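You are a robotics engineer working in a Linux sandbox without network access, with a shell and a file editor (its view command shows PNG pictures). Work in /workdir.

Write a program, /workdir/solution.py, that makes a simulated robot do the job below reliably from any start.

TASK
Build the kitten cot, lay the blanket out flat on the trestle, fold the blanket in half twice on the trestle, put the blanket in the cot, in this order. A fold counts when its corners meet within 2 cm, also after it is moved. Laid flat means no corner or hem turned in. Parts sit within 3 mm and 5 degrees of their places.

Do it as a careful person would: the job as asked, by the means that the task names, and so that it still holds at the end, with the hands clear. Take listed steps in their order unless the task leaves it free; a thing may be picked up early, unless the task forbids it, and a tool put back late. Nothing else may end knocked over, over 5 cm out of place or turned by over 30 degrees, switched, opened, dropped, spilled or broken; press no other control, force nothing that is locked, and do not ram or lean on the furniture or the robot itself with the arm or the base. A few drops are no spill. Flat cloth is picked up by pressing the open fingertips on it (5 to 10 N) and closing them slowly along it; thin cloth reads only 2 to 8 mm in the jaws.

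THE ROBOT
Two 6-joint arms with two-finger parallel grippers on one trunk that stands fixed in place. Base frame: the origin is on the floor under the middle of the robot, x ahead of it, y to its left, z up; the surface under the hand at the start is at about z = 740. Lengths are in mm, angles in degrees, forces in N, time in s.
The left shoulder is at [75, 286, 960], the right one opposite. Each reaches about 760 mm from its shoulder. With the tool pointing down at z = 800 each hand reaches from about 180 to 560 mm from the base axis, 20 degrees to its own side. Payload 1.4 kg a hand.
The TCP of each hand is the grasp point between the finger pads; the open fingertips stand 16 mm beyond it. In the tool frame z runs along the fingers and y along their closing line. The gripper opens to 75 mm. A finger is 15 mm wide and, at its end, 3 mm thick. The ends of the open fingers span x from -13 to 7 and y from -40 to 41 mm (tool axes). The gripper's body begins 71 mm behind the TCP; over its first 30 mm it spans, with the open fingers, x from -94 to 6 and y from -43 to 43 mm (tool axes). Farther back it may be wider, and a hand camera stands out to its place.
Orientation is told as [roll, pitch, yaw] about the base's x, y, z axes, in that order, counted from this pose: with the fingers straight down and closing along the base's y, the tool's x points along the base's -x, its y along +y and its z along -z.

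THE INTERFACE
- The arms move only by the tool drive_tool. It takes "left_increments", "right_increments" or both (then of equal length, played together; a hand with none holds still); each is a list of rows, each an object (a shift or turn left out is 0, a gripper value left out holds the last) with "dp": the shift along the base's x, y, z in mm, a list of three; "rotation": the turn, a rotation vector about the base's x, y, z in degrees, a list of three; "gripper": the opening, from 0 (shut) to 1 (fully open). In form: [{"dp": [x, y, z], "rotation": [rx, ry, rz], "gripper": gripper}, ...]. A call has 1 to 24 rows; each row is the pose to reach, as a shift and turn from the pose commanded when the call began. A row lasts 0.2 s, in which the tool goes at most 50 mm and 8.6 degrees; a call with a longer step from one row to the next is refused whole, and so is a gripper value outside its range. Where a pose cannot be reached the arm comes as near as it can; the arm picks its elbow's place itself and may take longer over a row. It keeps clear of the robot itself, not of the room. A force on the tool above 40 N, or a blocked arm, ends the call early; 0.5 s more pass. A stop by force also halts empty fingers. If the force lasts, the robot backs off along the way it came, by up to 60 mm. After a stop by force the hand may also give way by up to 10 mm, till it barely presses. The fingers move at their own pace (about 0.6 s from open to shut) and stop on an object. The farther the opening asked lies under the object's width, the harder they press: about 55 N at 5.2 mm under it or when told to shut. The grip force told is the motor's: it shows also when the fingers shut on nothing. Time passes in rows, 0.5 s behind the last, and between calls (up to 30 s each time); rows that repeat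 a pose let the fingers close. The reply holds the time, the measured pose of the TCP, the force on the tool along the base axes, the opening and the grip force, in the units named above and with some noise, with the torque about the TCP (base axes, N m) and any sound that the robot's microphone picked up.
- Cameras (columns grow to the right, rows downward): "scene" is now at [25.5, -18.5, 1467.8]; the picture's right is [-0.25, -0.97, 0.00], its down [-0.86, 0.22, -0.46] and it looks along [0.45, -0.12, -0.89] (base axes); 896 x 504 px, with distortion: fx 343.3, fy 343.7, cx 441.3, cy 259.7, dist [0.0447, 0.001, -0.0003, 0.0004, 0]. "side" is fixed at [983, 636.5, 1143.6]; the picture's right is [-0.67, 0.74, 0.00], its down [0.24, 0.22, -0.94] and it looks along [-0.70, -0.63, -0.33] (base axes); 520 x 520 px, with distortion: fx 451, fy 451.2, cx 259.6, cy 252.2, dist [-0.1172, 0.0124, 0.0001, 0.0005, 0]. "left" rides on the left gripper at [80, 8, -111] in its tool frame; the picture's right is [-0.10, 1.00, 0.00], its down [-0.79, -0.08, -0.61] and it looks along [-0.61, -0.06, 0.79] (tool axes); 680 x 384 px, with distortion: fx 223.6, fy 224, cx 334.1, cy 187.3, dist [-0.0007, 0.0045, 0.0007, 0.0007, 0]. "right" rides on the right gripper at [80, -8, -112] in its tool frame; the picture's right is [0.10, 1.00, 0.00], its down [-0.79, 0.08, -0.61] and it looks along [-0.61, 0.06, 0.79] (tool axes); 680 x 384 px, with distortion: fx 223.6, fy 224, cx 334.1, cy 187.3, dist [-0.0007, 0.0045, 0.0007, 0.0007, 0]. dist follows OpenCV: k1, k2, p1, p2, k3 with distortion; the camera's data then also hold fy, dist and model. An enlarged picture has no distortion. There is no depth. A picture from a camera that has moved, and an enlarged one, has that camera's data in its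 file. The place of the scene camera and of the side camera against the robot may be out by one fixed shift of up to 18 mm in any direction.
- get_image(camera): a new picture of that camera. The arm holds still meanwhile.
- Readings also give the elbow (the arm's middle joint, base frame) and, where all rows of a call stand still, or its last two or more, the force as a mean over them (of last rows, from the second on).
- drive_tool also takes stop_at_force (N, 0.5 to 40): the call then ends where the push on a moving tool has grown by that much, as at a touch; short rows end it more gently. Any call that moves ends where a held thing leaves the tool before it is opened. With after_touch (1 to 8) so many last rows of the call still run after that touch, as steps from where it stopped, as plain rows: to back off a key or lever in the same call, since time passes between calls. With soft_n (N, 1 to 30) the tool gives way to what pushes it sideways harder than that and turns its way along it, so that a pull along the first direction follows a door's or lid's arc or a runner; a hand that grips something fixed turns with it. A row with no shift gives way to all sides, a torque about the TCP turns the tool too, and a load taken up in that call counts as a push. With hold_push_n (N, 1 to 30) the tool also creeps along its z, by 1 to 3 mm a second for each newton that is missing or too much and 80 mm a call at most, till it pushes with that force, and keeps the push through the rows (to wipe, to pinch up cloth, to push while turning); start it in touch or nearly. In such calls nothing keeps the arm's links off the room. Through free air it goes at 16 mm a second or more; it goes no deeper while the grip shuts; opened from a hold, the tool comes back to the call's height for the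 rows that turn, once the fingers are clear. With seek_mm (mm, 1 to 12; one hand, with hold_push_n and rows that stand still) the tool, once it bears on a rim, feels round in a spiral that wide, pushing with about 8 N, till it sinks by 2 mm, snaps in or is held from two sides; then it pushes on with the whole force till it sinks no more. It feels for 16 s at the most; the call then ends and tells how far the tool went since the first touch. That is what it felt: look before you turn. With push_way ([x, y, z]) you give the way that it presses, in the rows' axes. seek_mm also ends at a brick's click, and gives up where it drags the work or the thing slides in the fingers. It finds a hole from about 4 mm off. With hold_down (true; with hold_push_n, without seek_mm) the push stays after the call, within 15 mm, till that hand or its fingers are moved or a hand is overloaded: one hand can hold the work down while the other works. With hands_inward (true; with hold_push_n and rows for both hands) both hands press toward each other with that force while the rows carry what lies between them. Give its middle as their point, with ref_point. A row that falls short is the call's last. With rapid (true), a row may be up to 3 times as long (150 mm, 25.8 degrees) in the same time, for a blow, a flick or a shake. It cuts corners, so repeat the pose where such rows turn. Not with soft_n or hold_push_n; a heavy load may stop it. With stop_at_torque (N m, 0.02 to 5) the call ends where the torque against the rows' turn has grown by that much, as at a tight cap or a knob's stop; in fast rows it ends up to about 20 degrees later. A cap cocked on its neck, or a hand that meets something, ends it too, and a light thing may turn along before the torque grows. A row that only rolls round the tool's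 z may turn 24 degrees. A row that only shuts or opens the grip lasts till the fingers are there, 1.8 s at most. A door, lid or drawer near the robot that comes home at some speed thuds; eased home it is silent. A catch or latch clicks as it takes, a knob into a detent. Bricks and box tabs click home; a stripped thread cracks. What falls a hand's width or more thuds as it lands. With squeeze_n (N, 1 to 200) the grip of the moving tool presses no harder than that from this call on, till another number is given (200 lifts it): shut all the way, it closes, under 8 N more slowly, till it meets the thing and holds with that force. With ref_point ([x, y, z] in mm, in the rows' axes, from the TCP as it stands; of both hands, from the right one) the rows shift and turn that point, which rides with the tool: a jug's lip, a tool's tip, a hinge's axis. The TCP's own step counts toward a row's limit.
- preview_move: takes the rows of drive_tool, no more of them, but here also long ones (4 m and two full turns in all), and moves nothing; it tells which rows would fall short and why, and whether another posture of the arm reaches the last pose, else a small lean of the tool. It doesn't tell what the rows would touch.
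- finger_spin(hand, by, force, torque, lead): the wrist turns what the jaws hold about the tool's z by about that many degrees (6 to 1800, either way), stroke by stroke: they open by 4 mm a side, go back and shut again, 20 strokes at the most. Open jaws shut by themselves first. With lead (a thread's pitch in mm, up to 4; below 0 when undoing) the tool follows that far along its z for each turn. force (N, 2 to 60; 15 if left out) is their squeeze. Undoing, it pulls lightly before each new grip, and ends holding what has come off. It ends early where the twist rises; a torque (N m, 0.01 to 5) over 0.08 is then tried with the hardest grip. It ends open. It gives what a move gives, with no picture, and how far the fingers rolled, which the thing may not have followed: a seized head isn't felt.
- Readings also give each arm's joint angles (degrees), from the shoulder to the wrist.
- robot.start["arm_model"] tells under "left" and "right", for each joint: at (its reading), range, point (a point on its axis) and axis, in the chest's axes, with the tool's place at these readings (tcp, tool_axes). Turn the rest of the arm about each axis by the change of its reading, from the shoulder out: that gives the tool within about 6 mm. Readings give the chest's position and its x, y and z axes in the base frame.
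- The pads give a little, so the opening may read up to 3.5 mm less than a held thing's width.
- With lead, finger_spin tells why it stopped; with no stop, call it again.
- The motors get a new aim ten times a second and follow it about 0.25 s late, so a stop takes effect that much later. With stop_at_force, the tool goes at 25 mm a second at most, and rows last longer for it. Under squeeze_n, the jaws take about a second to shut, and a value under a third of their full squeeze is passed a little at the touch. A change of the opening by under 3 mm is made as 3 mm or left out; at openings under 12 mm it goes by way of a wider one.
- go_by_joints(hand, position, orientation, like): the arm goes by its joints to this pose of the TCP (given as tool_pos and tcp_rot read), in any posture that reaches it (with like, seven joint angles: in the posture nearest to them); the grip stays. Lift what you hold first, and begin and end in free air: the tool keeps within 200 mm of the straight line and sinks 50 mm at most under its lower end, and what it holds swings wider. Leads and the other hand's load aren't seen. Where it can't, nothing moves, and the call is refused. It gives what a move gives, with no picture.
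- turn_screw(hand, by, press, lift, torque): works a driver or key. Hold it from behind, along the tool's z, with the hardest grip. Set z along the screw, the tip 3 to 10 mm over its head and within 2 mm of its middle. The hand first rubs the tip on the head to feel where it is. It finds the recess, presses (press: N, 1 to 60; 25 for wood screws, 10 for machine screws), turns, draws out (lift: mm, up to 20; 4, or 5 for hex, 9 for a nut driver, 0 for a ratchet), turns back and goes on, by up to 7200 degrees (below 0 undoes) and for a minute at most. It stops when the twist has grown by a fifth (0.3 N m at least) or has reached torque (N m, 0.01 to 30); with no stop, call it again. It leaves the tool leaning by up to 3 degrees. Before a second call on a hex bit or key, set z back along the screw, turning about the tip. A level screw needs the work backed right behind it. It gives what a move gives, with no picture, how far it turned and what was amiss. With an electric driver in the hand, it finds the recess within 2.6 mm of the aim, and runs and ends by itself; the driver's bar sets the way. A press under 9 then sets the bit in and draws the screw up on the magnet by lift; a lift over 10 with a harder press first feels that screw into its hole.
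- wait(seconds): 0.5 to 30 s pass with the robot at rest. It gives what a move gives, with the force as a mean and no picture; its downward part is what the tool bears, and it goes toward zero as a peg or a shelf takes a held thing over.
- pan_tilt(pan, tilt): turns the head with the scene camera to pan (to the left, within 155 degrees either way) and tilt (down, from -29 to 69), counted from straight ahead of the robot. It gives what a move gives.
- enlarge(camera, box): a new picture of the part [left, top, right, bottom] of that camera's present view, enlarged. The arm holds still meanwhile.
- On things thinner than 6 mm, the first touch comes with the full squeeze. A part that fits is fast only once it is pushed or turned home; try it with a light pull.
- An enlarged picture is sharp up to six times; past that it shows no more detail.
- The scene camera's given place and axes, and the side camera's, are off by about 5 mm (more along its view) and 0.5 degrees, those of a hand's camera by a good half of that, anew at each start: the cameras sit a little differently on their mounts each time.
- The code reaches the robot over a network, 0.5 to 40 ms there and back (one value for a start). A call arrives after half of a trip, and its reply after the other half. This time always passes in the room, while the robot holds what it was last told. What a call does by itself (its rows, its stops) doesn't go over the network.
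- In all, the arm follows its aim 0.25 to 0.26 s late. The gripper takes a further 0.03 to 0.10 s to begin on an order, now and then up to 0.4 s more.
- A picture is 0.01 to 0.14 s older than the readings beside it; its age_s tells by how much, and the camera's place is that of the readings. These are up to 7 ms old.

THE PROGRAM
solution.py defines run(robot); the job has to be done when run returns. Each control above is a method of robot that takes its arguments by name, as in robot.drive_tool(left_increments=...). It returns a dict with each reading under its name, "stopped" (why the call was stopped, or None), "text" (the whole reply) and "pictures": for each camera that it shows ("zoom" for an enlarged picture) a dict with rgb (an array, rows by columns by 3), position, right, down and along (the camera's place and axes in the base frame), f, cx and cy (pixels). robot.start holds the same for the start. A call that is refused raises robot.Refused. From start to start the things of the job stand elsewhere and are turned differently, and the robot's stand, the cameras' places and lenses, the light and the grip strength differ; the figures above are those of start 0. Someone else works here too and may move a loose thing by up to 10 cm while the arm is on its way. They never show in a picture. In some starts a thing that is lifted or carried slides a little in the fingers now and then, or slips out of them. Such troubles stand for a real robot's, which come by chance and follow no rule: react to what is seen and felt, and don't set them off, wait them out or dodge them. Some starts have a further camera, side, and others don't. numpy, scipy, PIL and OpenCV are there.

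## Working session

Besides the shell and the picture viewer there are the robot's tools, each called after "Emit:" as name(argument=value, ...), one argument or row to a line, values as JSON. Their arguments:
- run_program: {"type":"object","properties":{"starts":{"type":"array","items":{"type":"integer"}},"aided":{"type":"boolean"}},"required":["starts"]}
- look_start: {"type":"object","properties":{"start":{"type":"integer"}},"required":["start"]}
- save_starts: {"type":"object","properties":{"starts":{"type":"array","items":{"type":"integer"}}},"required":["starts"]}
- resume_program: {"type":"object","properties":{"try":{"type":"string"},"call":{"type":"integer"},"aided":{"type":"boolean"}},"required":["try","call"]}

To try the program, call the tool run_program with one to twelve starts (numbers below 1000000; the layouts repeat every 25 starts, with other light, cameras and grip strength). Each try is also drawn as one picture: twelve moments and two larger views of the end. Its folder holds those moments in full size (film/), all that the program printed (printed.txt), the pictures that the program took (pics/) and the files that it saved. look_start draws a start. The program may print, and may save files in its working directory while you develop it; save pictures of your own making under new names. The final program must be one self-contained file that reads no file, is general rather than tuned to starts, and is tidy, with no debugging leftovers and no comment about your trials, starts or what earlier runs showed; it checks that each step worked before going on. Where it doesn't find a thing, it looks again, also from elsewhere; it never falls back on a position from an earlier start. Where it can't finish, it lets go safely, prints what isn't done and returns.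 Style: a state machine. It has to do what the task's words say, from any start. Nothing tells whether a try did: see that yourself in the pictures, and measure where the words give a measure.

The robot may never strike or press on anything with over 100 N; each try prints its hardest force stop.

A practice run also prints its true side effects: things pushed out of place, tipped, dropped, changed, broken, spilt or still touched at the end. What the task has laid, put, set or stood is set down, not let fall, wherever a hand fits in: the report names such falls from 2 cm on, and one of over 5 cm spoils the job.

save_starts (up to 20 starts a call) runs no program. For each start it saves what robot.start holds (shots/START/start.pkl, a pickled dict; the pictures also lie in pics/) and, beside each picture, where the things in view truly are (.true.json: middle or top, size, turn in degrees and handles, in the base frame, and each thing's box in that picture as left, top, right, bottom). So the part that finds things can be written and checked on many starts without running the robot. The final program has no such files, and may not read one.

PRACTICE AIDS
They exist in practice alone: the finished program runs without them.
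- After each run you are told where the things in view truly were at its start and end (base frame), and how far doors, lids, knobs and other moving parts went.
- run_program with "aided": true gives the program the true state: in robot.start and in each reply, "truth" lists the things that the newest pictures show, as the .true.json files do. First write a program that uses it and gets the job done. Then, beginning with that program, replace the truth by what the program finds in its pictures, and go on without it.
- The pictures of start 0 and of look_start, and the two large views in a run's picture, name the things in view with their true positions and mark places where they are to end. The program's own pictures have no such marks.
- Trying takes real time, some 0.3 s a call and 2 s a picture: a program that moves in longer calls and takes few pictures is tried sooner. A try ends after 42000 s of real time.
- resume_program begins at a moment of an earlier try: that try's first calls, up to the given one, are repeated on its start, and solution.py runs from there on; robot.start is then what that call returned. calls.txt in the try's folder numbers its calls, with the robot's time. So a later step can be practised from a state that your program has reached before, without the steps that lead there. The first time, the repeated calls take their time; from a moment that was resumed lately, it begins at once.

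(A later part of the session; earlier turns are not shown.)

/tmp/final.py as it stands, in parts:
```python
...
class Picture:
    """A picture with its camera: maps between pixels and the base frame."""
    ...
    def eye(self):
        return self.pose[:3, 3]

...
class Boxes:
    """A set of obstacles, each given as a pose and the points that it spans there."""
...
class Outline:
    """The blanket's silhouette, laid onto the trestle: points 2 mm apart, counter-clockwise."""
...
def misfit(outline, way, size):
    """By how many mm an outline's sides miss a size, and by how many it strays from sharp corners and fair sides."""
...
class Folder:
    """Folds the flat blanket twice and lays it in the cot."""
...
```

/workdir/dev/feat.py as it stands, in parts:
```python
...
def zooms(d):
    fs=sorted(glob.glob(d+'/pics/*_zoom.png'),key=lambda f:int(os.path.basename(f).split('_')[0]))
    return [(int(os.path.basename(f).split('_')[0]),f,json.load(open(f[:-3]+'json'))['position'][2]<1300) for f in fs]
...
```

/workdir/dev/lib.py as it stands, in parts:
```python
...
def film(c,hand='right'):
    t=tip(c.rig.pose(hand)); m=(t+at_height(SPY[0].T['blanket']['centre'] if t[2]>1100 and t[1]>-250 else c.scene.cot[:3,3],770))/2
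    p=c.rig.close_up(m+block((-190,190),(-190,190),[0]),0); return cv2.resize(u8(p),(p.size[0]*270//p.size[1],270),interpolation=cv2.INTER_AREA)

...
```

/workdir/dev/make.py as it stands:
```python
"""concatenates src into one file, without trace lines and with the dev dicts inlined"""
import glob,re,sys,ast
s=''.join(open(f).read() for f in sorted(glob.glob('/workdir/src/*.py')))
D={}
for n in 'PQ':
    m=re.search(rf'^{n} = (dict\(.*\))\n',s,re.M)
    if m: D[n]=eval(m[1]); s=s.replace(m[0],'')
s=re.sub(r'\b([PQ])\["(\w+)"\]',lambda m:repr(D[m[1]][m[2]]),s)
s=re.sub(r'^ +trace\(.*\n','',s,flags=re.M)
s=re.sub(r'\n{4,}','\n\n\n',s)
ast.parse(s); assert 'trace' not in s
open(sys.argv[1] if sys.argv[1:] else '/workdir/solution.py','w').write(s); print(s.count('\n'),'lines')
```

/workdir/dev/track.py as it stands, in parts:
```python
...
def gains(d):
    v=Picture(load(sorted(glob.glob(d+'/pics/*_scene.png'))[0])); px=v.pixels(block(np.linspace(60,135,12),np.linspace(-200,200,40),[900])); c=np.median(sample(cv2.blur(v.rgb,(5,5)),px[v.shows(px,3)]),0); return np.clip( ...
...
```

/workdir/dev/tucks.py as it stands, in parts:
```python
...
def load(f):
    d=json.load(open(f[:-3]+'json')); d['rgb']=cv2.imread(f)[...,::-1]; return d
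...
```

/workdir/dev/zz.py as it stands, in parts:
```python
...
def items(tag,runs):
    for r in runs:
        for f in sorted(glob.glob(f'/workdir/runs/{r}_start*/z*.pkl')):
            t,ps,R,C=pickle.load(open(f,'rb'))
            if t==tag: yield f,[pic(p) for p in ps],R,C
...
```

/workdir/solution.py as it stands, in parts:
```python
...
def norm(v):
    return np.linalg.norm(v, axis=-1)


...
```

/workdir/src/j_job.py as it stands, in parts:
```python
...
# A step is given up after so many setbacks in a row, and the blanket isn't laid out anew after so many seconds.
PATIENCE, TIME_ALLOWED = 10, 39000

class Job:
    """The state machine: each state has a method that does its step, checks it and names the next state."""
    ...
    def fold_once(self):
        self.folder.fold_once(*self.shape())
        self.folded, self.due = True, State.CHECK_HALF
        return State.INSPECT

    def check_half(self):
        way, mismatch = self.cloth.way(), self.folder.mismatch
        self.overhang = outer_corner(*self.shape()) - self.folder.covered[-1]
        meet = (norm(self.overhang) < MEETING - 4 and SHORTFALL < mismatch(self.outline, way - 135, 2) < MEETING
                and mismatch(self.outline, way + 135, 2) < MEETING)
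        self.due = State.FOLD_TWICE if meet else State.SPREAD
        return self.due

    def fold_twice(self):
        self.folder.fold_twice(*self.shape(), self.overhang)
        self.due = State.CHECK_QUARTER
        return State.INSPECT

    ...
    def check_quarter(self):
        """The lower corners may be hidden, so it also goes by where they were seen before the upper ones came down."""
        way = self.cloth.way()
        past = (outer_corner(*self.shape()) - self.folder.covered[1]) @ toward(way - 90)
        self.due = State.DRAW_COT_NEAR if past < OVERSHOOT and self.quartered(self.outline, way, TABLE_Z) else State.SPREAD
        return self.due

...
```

```bash
cd /workdir/dev && diff <(cat ../bak/src_z/*.py) <(cat ../src/*.py); sed -i 's/for lean in (0,.3)/for lean in (.35,.42)/' peer_off.py && python3 peer_off.py; cat lint.py undef.py | cut -c1-200
```

```text
2324c2324
< Q = dict(crease=25, deep=43, lead={1: (-13, -10, 0), -1: (7, -13, 0)}, lead2={1: (9, 0, 0), -1: (-6, -15, 0)}, ldepth=55, rslant=20, inset=18, splay=45, nod=30, short=26, drag=20, low=22, aside=3, gap=36, tilt=30, stroke=15)
---
> Q = dict(crease=25, deep=43, lead={1: (-13, -10, 0), -1: (7, -13, 0)}, lead2={1: (6, 0, 0), -1: (-6, -15, 0)}, ldepth=55, rslant=20, inset=18, splay=45, nod=30, short=26, drag=20, low=22, aside=3, gap=36, tilt=30, stroke=15)
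2470c2470
<         """Follows the corners that are to be met, and gives them; a hidden one is taken to have slid like the other."""
---
>         """Follows the corners that are to be met, and gives them by side; a hidden one is taken to have slid like the other."""
2479,2480c2479,2480
<         met = {hand: apply(slides[hand], self.ends[hand]) for hand in HANDS}
<         self.ends = {hand: met[hand] + turn(EZ, self.way) @ leads[side] for hand, side in self.sides.items()}
---
>         met = {side: apply(slides[hand], self.ends[hand]) for hand, side in self.sides.items()}
>         self.ends = {hand: met[side] + turn(EZ, self.way) @ leads[side] for hand, side in self.sides.items()}
2589c2589
<     def mismatch(self, outline, inward, layers, ground=TABLE_Z):
---
>     def mismatch(self, outline, inward, layers, ground=TABLE_Z, upward=EZ):
2597c2597
<         picture = self.peer(window[::35, ::35].reshape(-1, 3), EZ - 0.42 * (layers == 2) * toward(inward))
---
>         picture = self.peer(window[::35, ::35].reshape(-1, 3), upward - 0.42 * (layers == 2) * toward(inward))
2616c2616
<         self.covered = fold.aim(cloth.look(), leads)["right"]
---
>         self.covered = fold.aim(cloth.look(), leads)
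2701a2702,2703
> # The upper layers may reach this far past the lower corners, for they creep on a little on the way to the cot.
> OVERSHOOT = 12.0
2856c2858
<         self.overhang = outer_corner(*self.shape()) - self.folder.covered
---
>         self.overhang = outer_corner(*self.shape()) - self.folder.covered[-1]
2867c2869
<     def quartered(self, outline, way, ground):
---
>     def quartered(self, outline, way, ground, upward=EZ):
2869,2870c2871,2872
<         return all(self.folder.mismatch(outline, way + angle, 4, ground) < allowed
<                    for angle, allowed in ((135, MEETING), (45, MEETING + Q["crease"])))
---
>         mismatch = self.folder.mismatch
>         return mismatch(outline, way + 135, 4, ground, upward) < MEETING and mismatch(outline, way + 45, 4, ground) < MEETING + 25
2873c2875,2878
<         self.due = State.DRAW_COT_NEAR if self.quartered(self.outline, self.cloth.way(), TABLE_Z) else State.SPREAD
---
>         """The lower corners may be hidden, so it also goes by where they were seen before the upper ones came down."""
>         way = self.cloth.way()
>         past = (outer_corner(*self.shape()) - self.folder.covered[1]) @ toward(way - 90)
>         self.due = State.DRAW_COT_NEAR if past < OVERSHOOT and self.quartered(self.outline, way, TABLE_Z) else State.SPREAD
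2895c2900,2903
<         """Checks that the blanket lies within the rails at its full size, with no layer turned under and its corners still meeting."""
---
>         """Checks that the blanket lies within the rails at its full size, with no layer turned under and its corners still meeting.
> 
>         It looks at them from beyond the open edge, where the bottom one shows under the others.
>         """
2903c2911
<         if not inside or ridge(outline, way, floor + 20) > 0.11 or not self.quartered(outline, way, floor):
---
>         if not inside or ridge(outline, way, floor + 20) > 0.11 or not self.quartered(outline, way, floor, EZ + 0.3 * toward(way)):
839484 1 r [35. -0.] 200 clear 38 hb 58 sight 33 | r [42.  0.] 200 clear 38 hb 59 sight 25 | -0.01
272614 -1 r [35. -0.] 200 clear 38 hb 58 sight 27 | r [42. -0.] 200 clear 38 hb 59 sight 19 | -0.03
131871 6 r [35. -0.] 200 clear 38 hb 61 sight 29 | r [42. -0.] 200 clear 34 hb 60 sight 22 | -0.07
887116 1 r [35. -0.] 200 clear 38 hb 62 sight 36 | r [42.  0.] 200 clear 36 hb 63 sight 28 | -0.03
247176 1 r [35. -0.] 200 clear 34 hb 59 sight 32 | r [42. -0.] 200 clear 34 hb 58 sight 24 | 0.02
127979 -1 r [35.  0.] 200 clear 37 hb 61 sight 26 | r [42. -0.] 200 clear 37 hb 56 sight 18 | -0.07
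314623 8 r [35.  0.] 200 clear 38 hb 61 sight 29 | r [42. -0.] 200 clear 34 hb 59 sight 21 | 0.00
133627 2 r [35.  0.] 200 clear 35 hb 61 sight 29 | r [18.  6.] 200 clear 38 hb 59 sight 49 | -0.02
426826 0 r [35.  0.] 200 clear 37 hb 61 sight 27 | r [42.  0.] 200 clear 37 hb 57 sight 20 | -0.05
458198 4 r [35.  0.] 200 clear 34 hb 60 sight 24 | r [42. -0.] 200 clear 34 hb 53 sight 17 | -0.01
336559 2 r [35. -0.] 200 clear 38 hb 60 sight 27 | r [42.  0.] 200 clear 38 hb 62 sight 20 | -0.04
44238 0 r [35.  0.] 200 clear 38 hb 60 sight 28 | r [42. -0.] 200 clear 38 hb 61 sight 20 | 0.03
348450 -5 r [35.  0.] 200 clear 38 hb 57 sight 28 | r [42.  0.] 200 clear 38 hb 58 sight 21 | -0.03
944955 3 r [35. -0.] 200 clear 38 hb 60 sight 32 | r [42. -0.] 200 clear 35 hb 60 sight 24 | 0.01
944387 -7 r [35.  0.] 200 clear 48 hb 60 sight 24 | r [42.  0.] 170 clear 23 hb 35 sight 18 | -0.04
633277 0 r [35. -0.] 200 clear 42 hb 58 sight 31 | r [42.  0.] 200 clear 42 hb 54 sight 23 | -0.03
403782 3 r [35.  0.] 200 clear 38 hb 60 sight 29 | r [42.  0.] 200 clear 38 hb 61 sight 21 | -0.03
122972 0 r [35. -0.] 200 clear 37 hb 63 sight 27 | r [42.  0.] 200 clear 37 hb 59 sight 19 | -0.00
687066 -2 r [35.  0.] 200 clear 38 hb 57 sight 28 | r [42.  0.] 200 clear 36 hb 53 sight 20 | -0.04
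945140 -4 r [10.  4.] 200 clear 22 hb 24 sight 56 | r [17.  4.] 260 clear 23 hb 26 sight 48 | -0.05
304559 5 r [35. -0.] 200 clear 38 hb 61 sight 31 | r [42. -0.] 200 clear 35 hb 61 sight 23 | -0.04
import ast,sys,re,builtins,collections
s=open(sys.argv[1]).read(); T=ast.parse(s)
loads=collections.Counter(n.id for n in ast.walk(T) if isinstance(n,ast.Name) and isinstance(n.ctx,ast.Load))
attrs=collections.Counter(n.attr for n in ast.walk(T) if isinstance(n,ast.Attribute) and isinstance(n.ctx,ast.Load))
top=set()
for n in T.body:
    names=[n.name] if isinstance(n,(ast.FunctionDef,ast.ClassDef)) else [(a.asname or a.name).split('.')[0] for a in n.names] if isinstance(n,(ast.Import,ast.ImportFrom)) else [x.id for t in getattr(n
    for k in names:
        if k in top: print('twice',k)
        top.add(k)
        if not loads[k]: print('unused global',k)
for c in ast.walk(T):
    if isinstance(c,ast.ClassDef):
        for f in c.body:
            if isinstance(f,ast.FunctionDef) and not attrs[f.name] and not f.name.startswith('__') and f.name.upper() not in s: print('unused method',c.name,f.name)
for a in {n.attr for n in ast.walk(T) if isinstance(n,ast.Attribute) and isinstance(n.ctx,ast.Store)}:
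    if not attrs[a]: print('unused attr',a)
fs=[f for n in T.body for f in ([n] if isinstance(n,ast.FunctionDef) else n.body if isinstance(n,ast.ClassDef) else []) if isinstance(f,ast.FunctionDef)]
for f in fs:
    st={n.id for n in ast.walk(f) if isinstance(n,ast.Name) and isinstance(n.ctx,ast.Store)}|{n.arg for n in ast.walk(f) if isinstance(n,ast.arg)}|{n.name for n in ast.walk(f) if isinstance(n,(ast.Fun
    ld={n.id for n in ast.walk(f) if isinstance(n,ast.Name) and isinstance(n.ctx,ast.Load)}
    if st-ld-{'_','self'}: print('unused local',f.name,st-ld-{'_','self'})
    if ld-st-top-set(dir(builtins)): print('UNDEFINED',f.name,ld-st-top-set(dir(builtins)))
    if f.end_lineno-f.lineno>45: print('long',f.name,f.end_lineno-f.lineno)
L=s.split('\n'); print('lines >120',sum(len(l)>120 for l in L),'>140',sum(len(l)>140 for l in L),'max',max(map(len,L)))
for i,l in enumerate(L):
    if re.search(r'\b(trial|starts?|runs?|layout|debug|truth|open\(|pickle|TODO|earlier)\b',l) and re.search(r'#|"""',l): print(i+1,l[:150])
print(re.findall(r'^import.*|^from.*',s,re.M)); print([l.strip()[:80] for l in L if 'print(' in l])
import dis,glob,builtins,sys,types
def check(src,name):
    code=compile(src,name,'exec'); g={'trace':lambda *a,**k:0}; exec(code,g)
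    def walk(c):
        for i in dis.get_instructions(c):
            if i.opname=='LOAD_GLOBAL' and i.argval not in g and not hasattr(builtins,i.argval): print(name,'UNDEFINED',i.argval,'in',c.co_name)
        for k in c.co_consts:
            if isinstance(k,types.CodeType): walk(k)
    walk(code); print(name,'checked')
check(''.join(open(f).read() for f in sorted(glob.glob('/workdir/src/*.py'))),'dev')
check(open('/tmp/final.py').read(),'final')
```

```bash
cd /workdir && sed -i 's/EZ + 0.3 \* toward(way))/EZ + 0.35 * toward(way))/' src/j_job.py && grep -n "0.35 \* toward" src/j_job.py && python3 dev/make.py /tmp/final.py && python3 dev/lint.py /tmp/final.py && python3 dev/undef.py && cat > dev/t_quarter.py <<'E'
"""runs the built file's fold_twice and check_quarter on saved pictures, with the motions stubbed"""
import types, importlib.util
from unittest.mock import MagicMock
from track import zooms,gains,load,glob,os,np,yes
sp=importlib.util.spec_from_file_location('f','/tmp/final.py'); F=importlib.util.module_from_spec(sp); sp.loader.exec_module(F)
for s in (127979,131871,336559,272614):
    d=glob.glob(f'/workdir/runs/137_start{s}')[0]; g=gains(d); Z=[z for z in zooms(d) if not os.path.exists(d+'/pics/%03d_scene.png'%(z[0]+1))]; H=[i for i,z in enumerate(Z) if z[2]][-7:]
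    O=lambda i:F.Outline(F.Picture(load(Z[i][1]),g),yes); h,q=H[0]-1,H[2]-1
    j=F.Job.__new__(F.Job); c=j.cloth=MagicMock(); c.way=lambda:0.; c.effort=lambda *a:np.random.rand(); c.scene.body=F.Boxes((np.eye(4),p) for p in F.BODY); c.rig.pose=lambda hand:np.eye(4); j.folder=F.Folder(c)
    peers=iter(H); j.folder.peer=lambda *a:F.Picture(load(Z[next(peers)][1]))
    j.outline=next(o for i in range(h-3,h-8,-1) for o in [O(i)] if np.less(F.misfit(o,0,(392,515)),(20,16)).all())
    c.look=lambda:O(h-1); j.fold_once(); j.outline=O(h); a=j.check_half(); peers=iter(H[2:])
    c.look=lambda:O(q-1); j.fold_twice(); j.outline=O(q); print(s,a,j.overhang,j.check_quarter())
E
cd dev && python3 t_quarter.py; cd ..; cp /tmp/final.py bak/solution_final3.py; cp -r src bak/src_zz; python3 -c "
import random,glob
r=random.SystemRandom(); print([r.randrange(10000,1000000) for _ in range(12)])"
```

```text
246:        if not inside or ridge(outline, way, floor + 20) > 0.11 or not self.quartered(outline, way, floor, EZ + 0.35 * toward(way)):
2886 lines
lines >120 121 >140 2 max 142
2243         """Gives up a hold for the free corner from which a long hem runs to the other hand; names the hand that does so.
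2330     """How clearly a ridge runs out from the corner where the two creases meet, as it does over a layer that is turned under.
2342     """The corners of stacked layers in a grid of points that runs outward along both hems.
['import contextlib', 'import enum', 'import itertools', 'import time', 'import cv2', 'import numpy as np', 'from scipy import ndimage, optimize, signal', 'from scipy.spatial.transform import Rotation']
['print("Could not %s: %s." % (state.task, trouble))', 'print("Not done: %s." % "; ".join(step.task for step in steps[first:max(first + ']
dev UNDEFINED PEEK in pinch
dev UNDEFINED why in run
dev checked
final checked
127979 State.FOLD_TWICE [ 4.1  0.2 -0. ] State.SPREAD
131871 State.FOLD_TWICE [ 3.6  1.8 -0. ] State.SPREAD
336559 State.FOLD_TWICE [ 5.6  2.4 -0. ] State.DRAW_COT_NEAR
272614 State.FOLD_TWICE [-2.6  4.1  0. ] State.DRAW_COT_NEAR
[186314, 696761, 576016, 787415, 616939, 727883, 242504, 396516, 867886, 461367, 823656, 780738]
```

```bash
cd /workdir && sed 's/^PATIENCE, TIME_ALLOWED = 10, 39000/PATIENCE, TIME_ALLOWED = 10, 6000/' bak/solution_final3.py > solution.py && diff solution.py bak/solution_final3.py
```

```text
2658c2658
< PATIENCE, TIME_ALLOWED = 10, 6000
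---
> PATIENCE, TIME_ALLOWED = 10, 39000
```

Emit:
run_program(
  starts=[186314,696761,576016,787415,616939,727883,242504,396516,867886,461367,823656,780738],
  aided=false,
)

```text
start 186314: the program ran to its end; ended at 2289 s after 1013 calls; force stops 0; side effects: none; picture: runs/138_start186314/film.png
truly, at the start (base frame, mm): headboard middle [433.0, 381.0, 820.0], turned 6.0 degrees; footboard middle [438.0, 331.0, 781.0], turned 6.0 degrees; blanket middle [411.0, -113.0, 765.0], its own corners [[376.0, -31.0, 760.0], [502.0, -15.0, 758.0], [389.0, -144.0, 819.0], [246.0, -182.0, 743.0]], 23% lying open; trestle top [580.0, -50.0, 740.0], turned -90.0 degrees; cot top [435.0, -470.0, 768.0], turned -90.0 degrees; board rack middle [435.0, 356.0, 753.0], turned 6.0 degrees; kitten cot middle [435.0, -470.0, 782.0], turned -90.0 degrees
truly, at the end (base frame, mm): headboard middle [603.0, -468.0, 843.0], turned -89.0 degrees; footboard middle [259.0, -476.0, 803.0], turned -88.0 degrees; blanket middle [503.0, 50.0, 761.0], its own corners [[654.0, 141.0, 743.0], [349.0, 11.0, 757.0], [531.0, -169.0, 743.0], [459.0, 74.0, 787.0]], 27% lying open; trestle top [580.0, -50.0, 740.0], turned -90.0 degrees; cot top [431.0, -471.0, 768.0], turned -89.0 degrees
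Could not fold the blanket in half: a pose was out of reach.
Could not fold the blanket in half: a pose was out of reach.
Could not fold the blanket in half: a pose was out of reach.
Could not fold the blanket in half: a pose was out of reach.
Could not fold the blanket in half: a pose was out of reach.
Could not lay the blanket out flat: a pose was out of reach.
Could not fold the blanket in half: a pose was out of reach.
Could not fold the blanket in half: a pose was out of reach.
Could not lay the blanket out flat: a pose was out of reach.
Could not fold the blanket in half: a pose was out of reach.
Could not fold the blanket in half: a pose was out of reach.
Could not lay the blanket out flat: stopped in row 11 (right hand): the held thing left the tool; the commanded pose is now the measured one.
Not done: lay the blanket out flat; fold the blanket in half; check that the corners of the first fold meet; fold the blanket in half again; check that the corners of the second fold meet; draw the cot up to the blanket; put the blanket in the cot; check that the blanket lies folded in the cot; slide the cot, the rack and the leaflet back.

start 696761: the program ran to its end; ended at 748 s after 395 calls; force stops 0; side effects: none; picture: runs/138_start696761/film.png
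truly, at the start (base frame, mm): headboard middle [535.0, 256.0, 820.0], turned 7.0 degrees; footboard middle [541.0, 207.0, 781.0], turned 7.0 degrees; blanket middle [450.0, -88.0, 767.0], its own corners [[430.0, -6.0, 743.0], [568.0, -9.0, 749.0], [424.0, -54.0, 805.0], [267.0, -115.0, 743.0]], 20% lying open; trestle top [630.0, -100.0, 740.0], turned -90.0 degrees; cot top [485.0, -520.0, 768.0], turned -90.0 degrees; board rack middle [538.0, 232.0, 753.0], turned 7.0 degrees; kitten cot middle [485.0, -520.0, 782.0], turned -90.0 degrees
truly, at the end (base frame, mm): headboard middle [646.0, -502.0, 843.0], turned -87.0 degrees; footboard middle [302.0, -519.0, 803.0], turned -87.0 degrees; blanket middle [482.0, -517.0, 780.0], its own corners [[587.0, -623.0, 771.0], [581.0, -630.0, 779.0], [582.0, -633.0, 785.0], [576.0, -631.0, 797.0]], 25% lying open; trestle top [630.0, -100.0, 740.0], turned -90.0 degrees; cot top [474.0, -511.0, 768.0], turned -87.0 degrees
Could not lay the blanket out flat: stopped in row 3 (right hand): the held thing left the tool; the commanded pose is now the measured one.

start 576016: the program ran to its end; ended at 1487 s after 707 calls; force stops 0; side effects: none; picture: runs/138_start576016/film.png
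truly, at the start (base frame, mm): headboard middle [420.0, 360.0, 820.0], turned -15.0 degrees; footboard middle [408.0, 312.0, 781.0], turned -15.0 degrees; blanket middle [416.0, 75.0, 765.0], its own corners [[394.0, 155.0, 743.0], [506.0, 173.0, 753.0], [376.0, 68.0, 774.0], [251.0, 5.0, 743.0]], 22% lying open; trestle top [580.0, 50.0, 740.0], turned -90.0 degrees; cot top [435.0, -370.0, 768.0], turned -90.0 degrees; board rack middle [414.0, 336.0, 753.0], turned -15.0 degrees; kitten cot middle [435.0, -370.0, 782.0], turned -90.0 degrees
truly, at the end (base frame, mm): headboard middle [610.0, -371.0, 843.0], turned -92.0 degrees; footboard middle [266.0, -361.0, 803.0], turned -92.0 degrees; blanket middle [445.0, -374.0, 781.0], its own corners [[523.0, -486.0, 792.0], [536.0, -495.0, 802.0], [541.0, -489.0, 809.0], [534.0, -485.0, 815.0]], 25% lying open; trestle top [580.0, 50.0, 740.0], turned -90.0 degrees; cot top [438.0, -367.0, 768.0], turned -92.0 degrees

start 787415: the program ran to its end; ended at 1042 s after 559 calls; force stops 0; side effects: none; picture: runs/138_start787415/film.png
truly, at the start (base frame, mm): headboard middle [535.0, 315.0, 820.0], turned -15.0 degrees; footboard middle [522.0, 266.0, 781.0], turned -15.0 degrees; blanket middle [447.0, -144.0, 764.0], its own corners [[411.0, -68.0, 752.0], [541.0, -49.0, 754.0], [413.0, -164.0, 788.0], [279.0, -216.0, 743.0]], 22% lying open; trestle top [630.0, -100.0, 740.0], turned -90.0 degrees; cot top [485.0, -520.0, 768.0], turned -90.0 degrees; kitten cot middle [485.0, -520.0, 782.0], turned -90.0 degrees; board rack middle [529.0, 290.0, 753.0], turned -15.0 degrees
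truly, at the end (base frame, mm): headboard middle [654.0, -521.0, 843.0], turned -87.0 degrees; footboard middle [311.0, -538.0, 803.0], turned -87.0 degrees; blanket middle [485.0, -539.0, 780.0], its own corners [[591.0, -652.0, 776.0], [584.0, -646.0, 791.0], [569.0, -639.0, 771.0], [585.0, -650.0, 771.0]], 25% lying open; trestle top [630.0, -100.0, 740.0], turned -90.0 degrees; cot top [483.0, -530.0, 768.0], turned -87.0 degrees
Could not take the boards from the rack: stopped in row 8 (left hand): the held thing left the tool; the commanded pose is now the measured one.
Could not slide the boards into the cot's posts: the footboard does not go into the posts.

start 616939: the program ran to its end; ended at 2341 s after 1064 calls; force stops 1, the hardest at 48 N; side effects: none; picture: runs/138_start616939/film.png
truly, at the start (base frame, mm): headboard middle [433.0, 381.0, 820.0], turned 6.0 degrees; footboard middle [438.0, 331.0, 781.0], turned 6.0 degrees; blanket middle [411.0, -113.0, 765.0], its own corners [[376.0, -31.0, 760.0], [502.0, -15.0, 758.0], [389.0, -144.0, 819.0], [246.0, -182.0, 743.0]], 23% lying open; trestle top [580.0, -50.0, 740.0], turned -90.0 degrees; cot top [435.0, -470.0, 768.0], turned -90.0 degrees; board rack middle [435.0, 356.0, 753.0], turned 6.0 degrees; kitten cot middle [435.0, -470.0, 782.0], turned -90.0 degrees
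truly, at the end (base frame, mm): headboard middle [603.0, -488.0, 843.0], turned -92.0 degrees; footboard middle [259.0, -478.0, 803.0], turned -92.0 degrees; blanket middle [421.0, -57.0, 744.0], its own corners [[619.0, 194.0, 755.0], [321.0, 194.0, 749.0], [297.0, -312.0, 749.0], [592.0, -316.0, 743.0]], 86% lying open; trestle top [580.0, -50.0, 740.0], turned -90.0 degrees; cot top [431.0, -482.0, 768.0], turned -92.0 degrees
Could not slide the boards into the cot's posts: the footboard does not go into the posts.
Could not lay the blanket out flat: no long edge of the blanket was found.
Not done: lay the blanket out flat; fold the blanket in half; check that the corners of the first fold meet; fold the blanket in half again; check that the corners of the second fold meet; draw the cot up to the blanket; put the blanket in the cot; check that the blanket lies folded in the cot; slide the cot, the rack and the leaflet back.

start 727883: the program ran to its end; ended at 285 s after 163 calls; force stops 0; side effects: none; picture: runs/138_start727883/film.png
truly, at the start (base frame, mm): headboard middle [212.0, 636.0, 820.0], turned 16.0 degrees; footboard middle [226.0, 588.0, 781.0], turned 16.0 degrees; blanket middle [431.0, 316.0, 764.0], its own corners [[363.0, 369.0, 744.0], [430.0, 450.0, 755.0], [425.0, 296.0, 790.0], [357.0, 157.0, 743.0]], 23% lying open; trestle top [516.0, 375.0, 740.0], turned -45.0 degrees; cot top [711.0, -25.0, 768.0], turned -45.0 degrees; board rack middle [219.0, 612.0, 753.0], turned 16.0 degrees; kitten cot middle [711.0, -25.0, 782.0], turned -45.0 degrees
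truly, at the end (base frame, mm): headboard middle [830.0, 98.0, 843.0], turned -44.0 degrees; footboard middle [593.0, -151.0, 803.0], turned -44.0 degrees; blanket middle [431.0, 316.0, 764.0], its own corners [[363.0, 369.0, 744.0], [430.0, 450.0, 755.0], [425.0, 296.0, 790.0], [357.0, 157.0, 743.0]], 23% lying open; trestle top [516.0, 375.0, 740.0], turned -45.0 degrees; cot top [712.0, -27.0, 768.0], turned -44.0 degrees; board rack middle [221.0, 604.0, 753.0], turned 16.0 degrees
Could not make room for the blanket: the trestle has no room for it within both hands' reach.
Could not make room for the blanket: the trestle has no room for it within both hands' reach.
Could not make room for the blanket: the trestle has no room for it within both hands' reach.
Could not make room for the blanket: the trestle has no room for it within both hands' reach.
Could not make room for the blanket: the trestle has no room for it within both hands' reach.
Could not make room for the blanket: the trestle has no room for it within both hands' reach.
Could not make room for the blanket: the trestle has no room for it within both hands' reach.
Could not make room for the blanket: the trestle has no room for it within both hands' reach.
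Could not make room for the blanket: the trestle has no room for it within both hands' reach.
Could not make room for the blanket: the trestle has no room for it within both hands' reach.
Not done: make room for the blanket; lay the blanket out flat; fold the blanket in half; check that the corners of the first fold meet; fold the blanket in half again; check that the corners of the second fold meet; draw the cot up to the blanket; put the blanket in the cot; check that the blanket lies folded in the cot; slide the cot, the rack and the leaflet back.

start 242504: the program ran to its end; ended at 943 s after 458 calls; force stops 0; side effects: none; picture: runs/138_start242504/film.png
truly, at the start (base frame, mm): headboard middle [493.0, 247.0, 820.0], turned -26.0 degrees; footboard middle [471.0, 202.0, 781.0], turned -26.0 degrees; blanket middle [419.0, -7.0, 761.0], its own corners [[394.0, 79.0, 743.0], [541.0, 69.0, 753.0], [489.0, -196.0, 743.0], [244.0, -32.0, 743.0]], 30% lying open; trestle top [580.0, -50.0, 740.0], turned -90.0 degrees; cot top [435.0, -470.0, 768.0], turned -90.0 degrees; kitten cot middle [435.0, -470.0, 782.0], turned -90.0 degrees; board rack middle [482.0, 224.0, 753.0], turned -26.0 degrees
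truly, at the end (base frame, mm): headboard middle [608.0, -460.0, 843.0], turned -91.0 degrees; footboard middle [264.0, -453.0, 803.0], turned -91.0 degrees; blanket middle [451.0, -465.0, 780.0], its own corners [[544.0, -592.0, 774.0], [549.0, -581.0, 771.0], [540.0, -582.0, 797.0], [543.0, -592.0, 793.0]], 26% lying open; trestle top [580.0, -50.0, 740.0], turned -90.0 degrees; cot top [436.0, -457.0, 768.0], turned -91.0 degrees

start 396516: the program ran to its end; ended at 1086 s after 526 calls; force stops 0; side effects: none; picture: runs/138_start396516/film.png
truly, at the start (base frame, mm): headboard middle [420.0, 360.0, 820.0], turned -15.0 degrees; footboard middle [408.0, 312.0, 781.0], turned -15.0 degrees; blanket middle [416.0, 75.0, 765.0], its own corners [[394.0, 155.0, 743.0], [506.0, 173.0, 753.0], [376.0, 68.0, 774.0], [251.0, 5.0, 743.0]], 22% lying open; trestle top [580.0, 50.0, 740.0], turned -90.0 degrees; cot top [435.0, -370.0, 768.0], turned -90.0 degrees; board rack middle [414.0, 336.0, 753.0], turned -15.0 degrees; kitten cot middle [435.0, -370.0, 782.0], turned -90.0 degrees
truly, at the end (base frame, mm): headboard middle [606.0, -365.0, 843.0], turned -89.0 degrees; footboard middle [262.0, -372.0, 803.0], turned -89.0 degrees; blanket middle [441.0, -377.0, 780.0], its own corners [[532.0, -490.0, 771.0], [536.0, -496.0, 774.0], [539.0, -497.0, 787.0], [538.0, -489.0, 793.0]], 26% lying open; trestle top [580.0, 50.0, 740.0], turned -90.0 degrees; cot top [434.0, -369.0, 768.0], turned -89.0 degrees
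Could not fold the blanket in half: the fingers got no good hold of the blanket.
Could not fold the blanket in half: the fingers got no good hold of the blanket.

start 867886: the program ran to its end; ended at 1129 s after 527 calls; force stops 0; side effects: none; picture: runs/138_start867886/film.png
truly, at the start (base frame, mm): headboard middle [535.0, 256.0, 820.0], turned 7.0 degrees; footboard middle [541.0, 207.0, 781.0], turned 7.0 degrees; blanket middle [450.0, -88.0, 767.0], its own corners [[430.0, -6.0, 743.0], [568.0, -9.0, 749.0], [424.0, -54.0, 805.0], [267.0, -115.0, 743.0]], 20% lying open; trestle top [630.0, -100.0, 740.0], turned -90.0 degrees; cot top [485.0, -520.0, 768.0], turned -90.0 degrees; board rack middle [538.0, 232.0, 753.0], turned 7.0 degrees
truly, at the end (base frame, mm): headboard middle [649.0, -526.0, 843.0], turned -88.0 degrees; footboard middle [305.0, -536.0, 803.0], turned -89.0 degrees; blanket middle [477.0, -540.0, 780.0], its own corners [[570.0, -652.0, 771.0], [570.0, -655.0, 776.0], [572.0, -660.0, 787.0], [567.0, -650.0, 794.0]], 25% lying open; trestle top [630.0, -100.0, 740.0], turned -90.0 degrees; cot top [477.0, -532.0, 768.0], turned -88.0 degrees

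start 461367: the program ran to its end; ended at 2257 s after 1041 calls; force stops 0; side effects: none; picture: runs/138_start461367/film.png
truly, at the start (base frame, mm): headboard middle [430.0, 384.0, 820.0], turned 30.0 degrees; footboard middle [455.0, 341.0, 781.0], turned 30.0 degrees; blanket middle [491.0, 44.0, 765.0], its own corners [[442.0, 108.0, 746.0], [574.0, 143.0, 754.0], [469.0, 26.0, 795.0], [330.0, -32.0, 743.0]], 21% lying open; cot top [435.0, -370.0, 768.0], turned -90.0 degrees; board rack middle [443.0, 362.0, 753.0], turned 30.0 degrees; kitten cot middle [435.0, -370.0, 782.0], turned -90.0 degrees
truly, at the end (base frame, mm): headboard middle [598.0, -426.0, 843.0], turned -90.0 degrees; footboard middle [254.0, -427.0, 803.0], turned -90.0 degrees; blanket middle [455.0, -18.0, 745.0], its own corners [[260.0, -261.0, 747.0], [637.0, -270.0, 743.0], [582.0, 239.0, 743.0], [257.0, 208.0, 758.0]], 88% lying open; trestle top [580.0, 50.0, 740.0], turned -90.0 degrees; cot top [426.0, -426.0, 768.0], turned -90.0 degrees
Could not lay the blanket out flat: stopped in row 8 (right hand): the held thing left the tool; the commanded pose is now the measured one.
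Could not lay the blanket out flat: no long edge of the blanket was found.
Not done: lay the blanket out flat; fold the blanket in half; check that the corners of the first fold meet; fold the blanket in half again; check that the corners of the second fold meet; draw the cot up to the blanket; put the blanket in the cot; check that the blanket lies folded in the cot; slide the cot, the rack and the leaflet back.

start 823656: the program ran to its end; ended at 329 s after 199 calls; force stops 0; side effects: none; picture: runs/138_start823656/film.png
truly, at the start (base frame, mm): headboard middle [177.0, 576.0, 820.0], turned 63.0 degrees; footboard middle [221.0, 554.0, 781.0], turned 63.0 degrees; blanket middle [398.0, 297.0, 765.0], its own corners [[327.0, 335.0, 743.0], [440.0, 432.0, 743.0], [369.0, 291.0, 801.0], [271.0, 157.0, 743.0]], 22% lying open; trestle top [516.0, 375.0, 740.0], turned -45.0 degrees; cot top [711.0, -25.0, 768.0], turned -45.0 degrees; board rack middle [199.0, 565.0, 753.0], turned 63.0 degrees
truly, at the end (base frame, mm): headboard middle [831.0, 98.0, 843.0], turned -46.0 degrees; footboard middle [585.0, -143.0, 803.0], turned -46.0 degrees; blanket middle [398.0, 297.0, 765.0], its own corners [[327.0, 335.0, 743.0], [440.0, 432.0, 743.0], [369.0, 291.0, 801.0], [271.0, 157.0, 743.0]], 22% lying open; trestle top [516.0, 375.0, 740.0], turned -45.0 degrees; cot top [708.0, -23.0, 768.0], turned -46.0 degrees; board rack middle [200.0, 564.0, 753.0], turned 63.0 degrees
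Could not make room for the blanket: the trestle has no room for it within both hands' reach.
Could not make room for the blanket: the trestle has no room for it within both hands' reach.
Could not make room for the blanket: the trestle has no room for it within both hands' reach.
Could not make room for the blanket: the trestle has no room for it within both hands' reach.
Could not make room for the blanket: the trestle has no room for it within both hands' reach.
Could not make room for the blanket: the trestle has no room for it within both hands' reach.
Could not make room for the blanket: the trestle has no room for it within both hands' reach.
Could not make room for the blanket: the trestle has no room for it within both hands' reach.
Could not make room for the blanket: the trestle has no room for it within both hands' reach.
Could not make room for the blanket: the trestle has no room for it within both hands' reach.
Not done: make room for the blanket; lay the blanket out flat; fold the blanket in half; check that the corners of the first fold meet; fold the blanket in half again; check that the corners of the second fold meet; draw the cot up to the blanket; put the blanket in the cot; check that the blanket lies folded in the cot; slide the cot, the rack and the leaflet back.

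start 780738: the program ran to its end; ended at 2294 s after 1110 calls; force stops 0; side effects: none; picture: runs/138_start780738/film.png
truly, at the start (base frame, mm): headboard middle [379.0, 435.0, 820.0], turned 20.0 degrees; footboard middle [396.0, 388.0, 781.0], turned 20.0 degrees; blanket middle [426.0, 14.0, 764.0], its own corners [[366.0, 67.0, 743.0], [499.0, 126.0, 754.0], [414.0, -8.0, 799.0], [269.0, -83.0, 743.0]], 23% lying open; trestle top [580.0, 50.0, 740.0], turned -90.0 degrees; cot top [435.0, -370.0, 768.0], turned -90.0 degrees; board rack middle [387.0, 411.0, 753.0], turned 20.0 degrees; kitten cot middle [435.0, -370.0, 782.0], turned -90.0 degrees
truly, at the end (base frame, mm): headboard middle [621.0, -416.0, 843.0], turned -90.0 degrees; footboard middle [278.0, -416.0, 803.0], turned -90.0 degrees; blanket middle [356.0, -13.0, 750.0], its own corners [[494.0, 249.0, 744.0], [355.0, 200.0, 743.0], [392.0, -209.0, 759.0], [444.0, -248.0, 743.0]], 54% lying open; trestle top [580.0, 50.0, 740.0], turned -90.0 degrees; cot top [450.0, -416.0, 768.0], turned -90.0 degrees
Could not lay the blanket out flat: no long edge of the blanket was found.
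Not done: lay the blanket out flat; fold the blanket in half; check that the corners of the first fold meet; fold the blanket in half again; check that the corners of the second fold meet; draw the cot up to the blanket; put the blanket in the cot; check that the blanket lies folded in the cot; slide the cot, the rack and the leaflet back.
```

```bash
cd /workdir && cp bak/solution_final3.py solution.py && diff solution.py runs/138_start696761/solution.py; python3 -m py_compile solution.py && echo compiles; python3 - <<'E'
import numpy as np
R={696761:[[587,-623,771],[581,-630,779],[582,-633,785],[576,-631,797]],
576016:[[523,-486,792],[536,-495,802],[541,-489,809],[534,-485,815]],
787415:[[591,-652,776],[584,-646,791],[569,-639,771],[585,-650,771]],
242504:[[544,-592,774],[549,-581,771],[540,-582,797],[543,-592,793]],
396516:[[532,-490,771],[536,-496,774],[539,-497,787],[538,-489,793]],
867886:[[570,-652,771],[570,-655,776],[572,-660,787],[567,-650,794]]}
for k,c in R.items():
    c=np.array(c,float); d=c[:,None]-c
    print(k,'xy %.1f'%np.linalg.norm(d[...,:2],axis=-1).max(),'3d %.1f'%np.linalg.norm(d,axis=-1).max())
import cv2
ims=[]
for k in R:
    im=cv2.imread(f'runs/138_start{k}/film.png')[620:980,:640].copy(); cv2.putText(im,str(k),(5,25),0,0.8,(255,255,255),2); ims.append(im)
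cv2.imwrite('/tmp/ends138.png',np.vstack([np.hstack(ims[:3]),np.hstack(ims[3:])]))
E
grep -c "held thing left" runs/13[78]_start*/printed.txt | grep -v ":0"
```

```text
2658c2658
< PATIENCE, TIME_ALLOWED = 10, 39000
---
> PATIENCE, TIME_ALLOWED = 10, 6000
compiles
696761 xy 13.6 3d 29.3
576016 xy 18.2 3d 25.5
787415 xy 25.6 3d 26.0
242504 xy 12.5 3d 27.5
396516 xy 9.9 3d 22.8
867886 xy 11.2 3d 23.3
runs/137_start272614/printed.txt:1
runs/137_start426826/printed.txt:3
runs/137_start458198/printed.txt:1
runs/137_start839484/printed.txt:1
runs/138_start186314/printed.txt:1
runs/138_start461367/printed.txt:1
runs/138_start696761/printed.txt:1
runs/138_start787415/printed.txt:1
```

View /tmp/ends138.png

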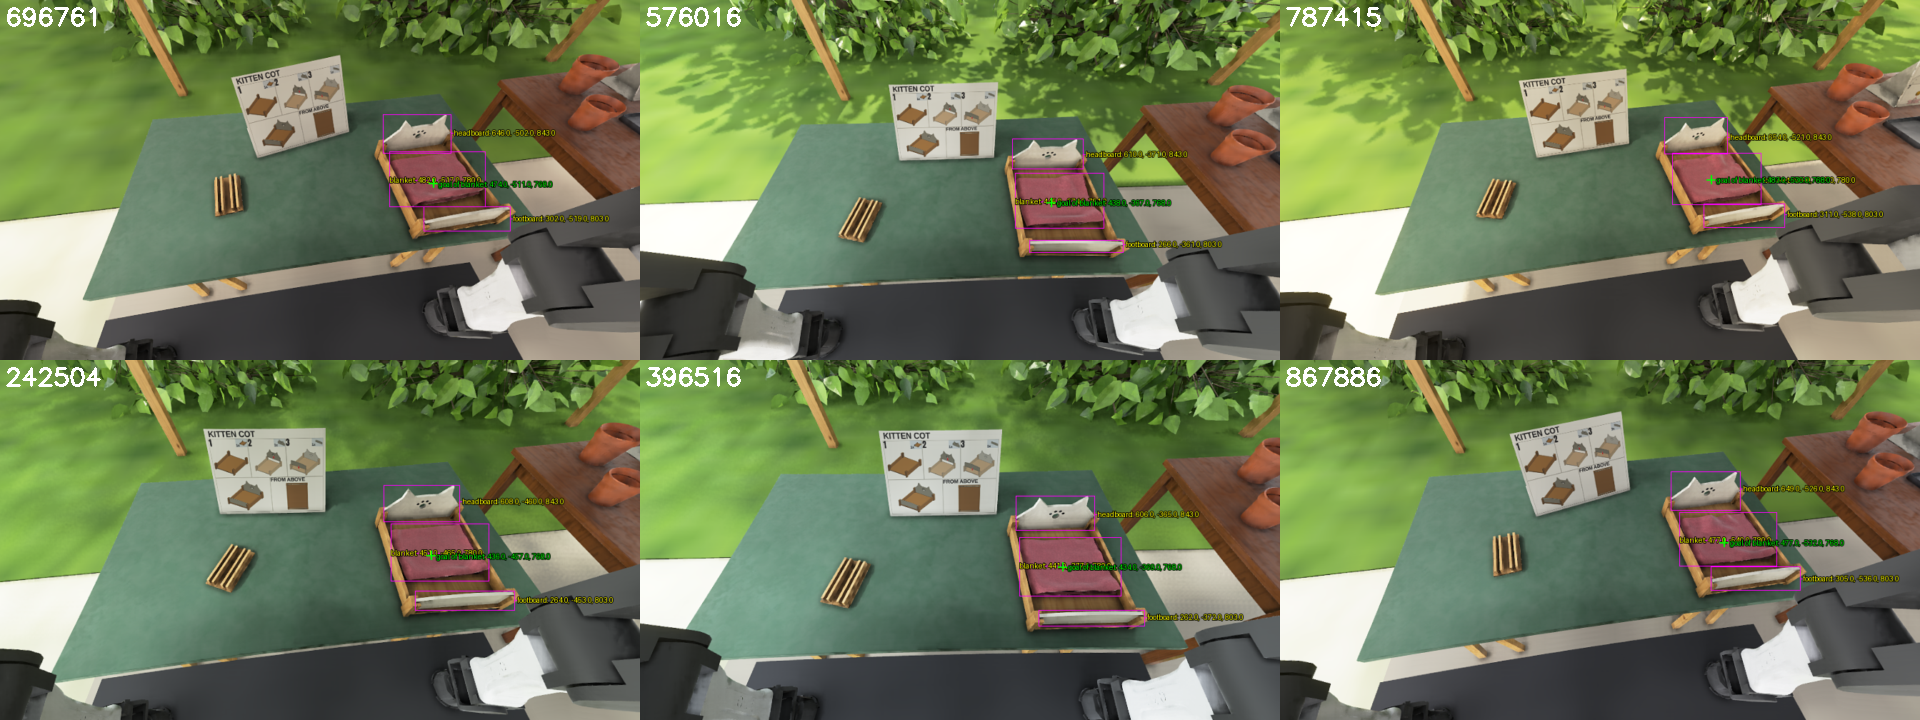

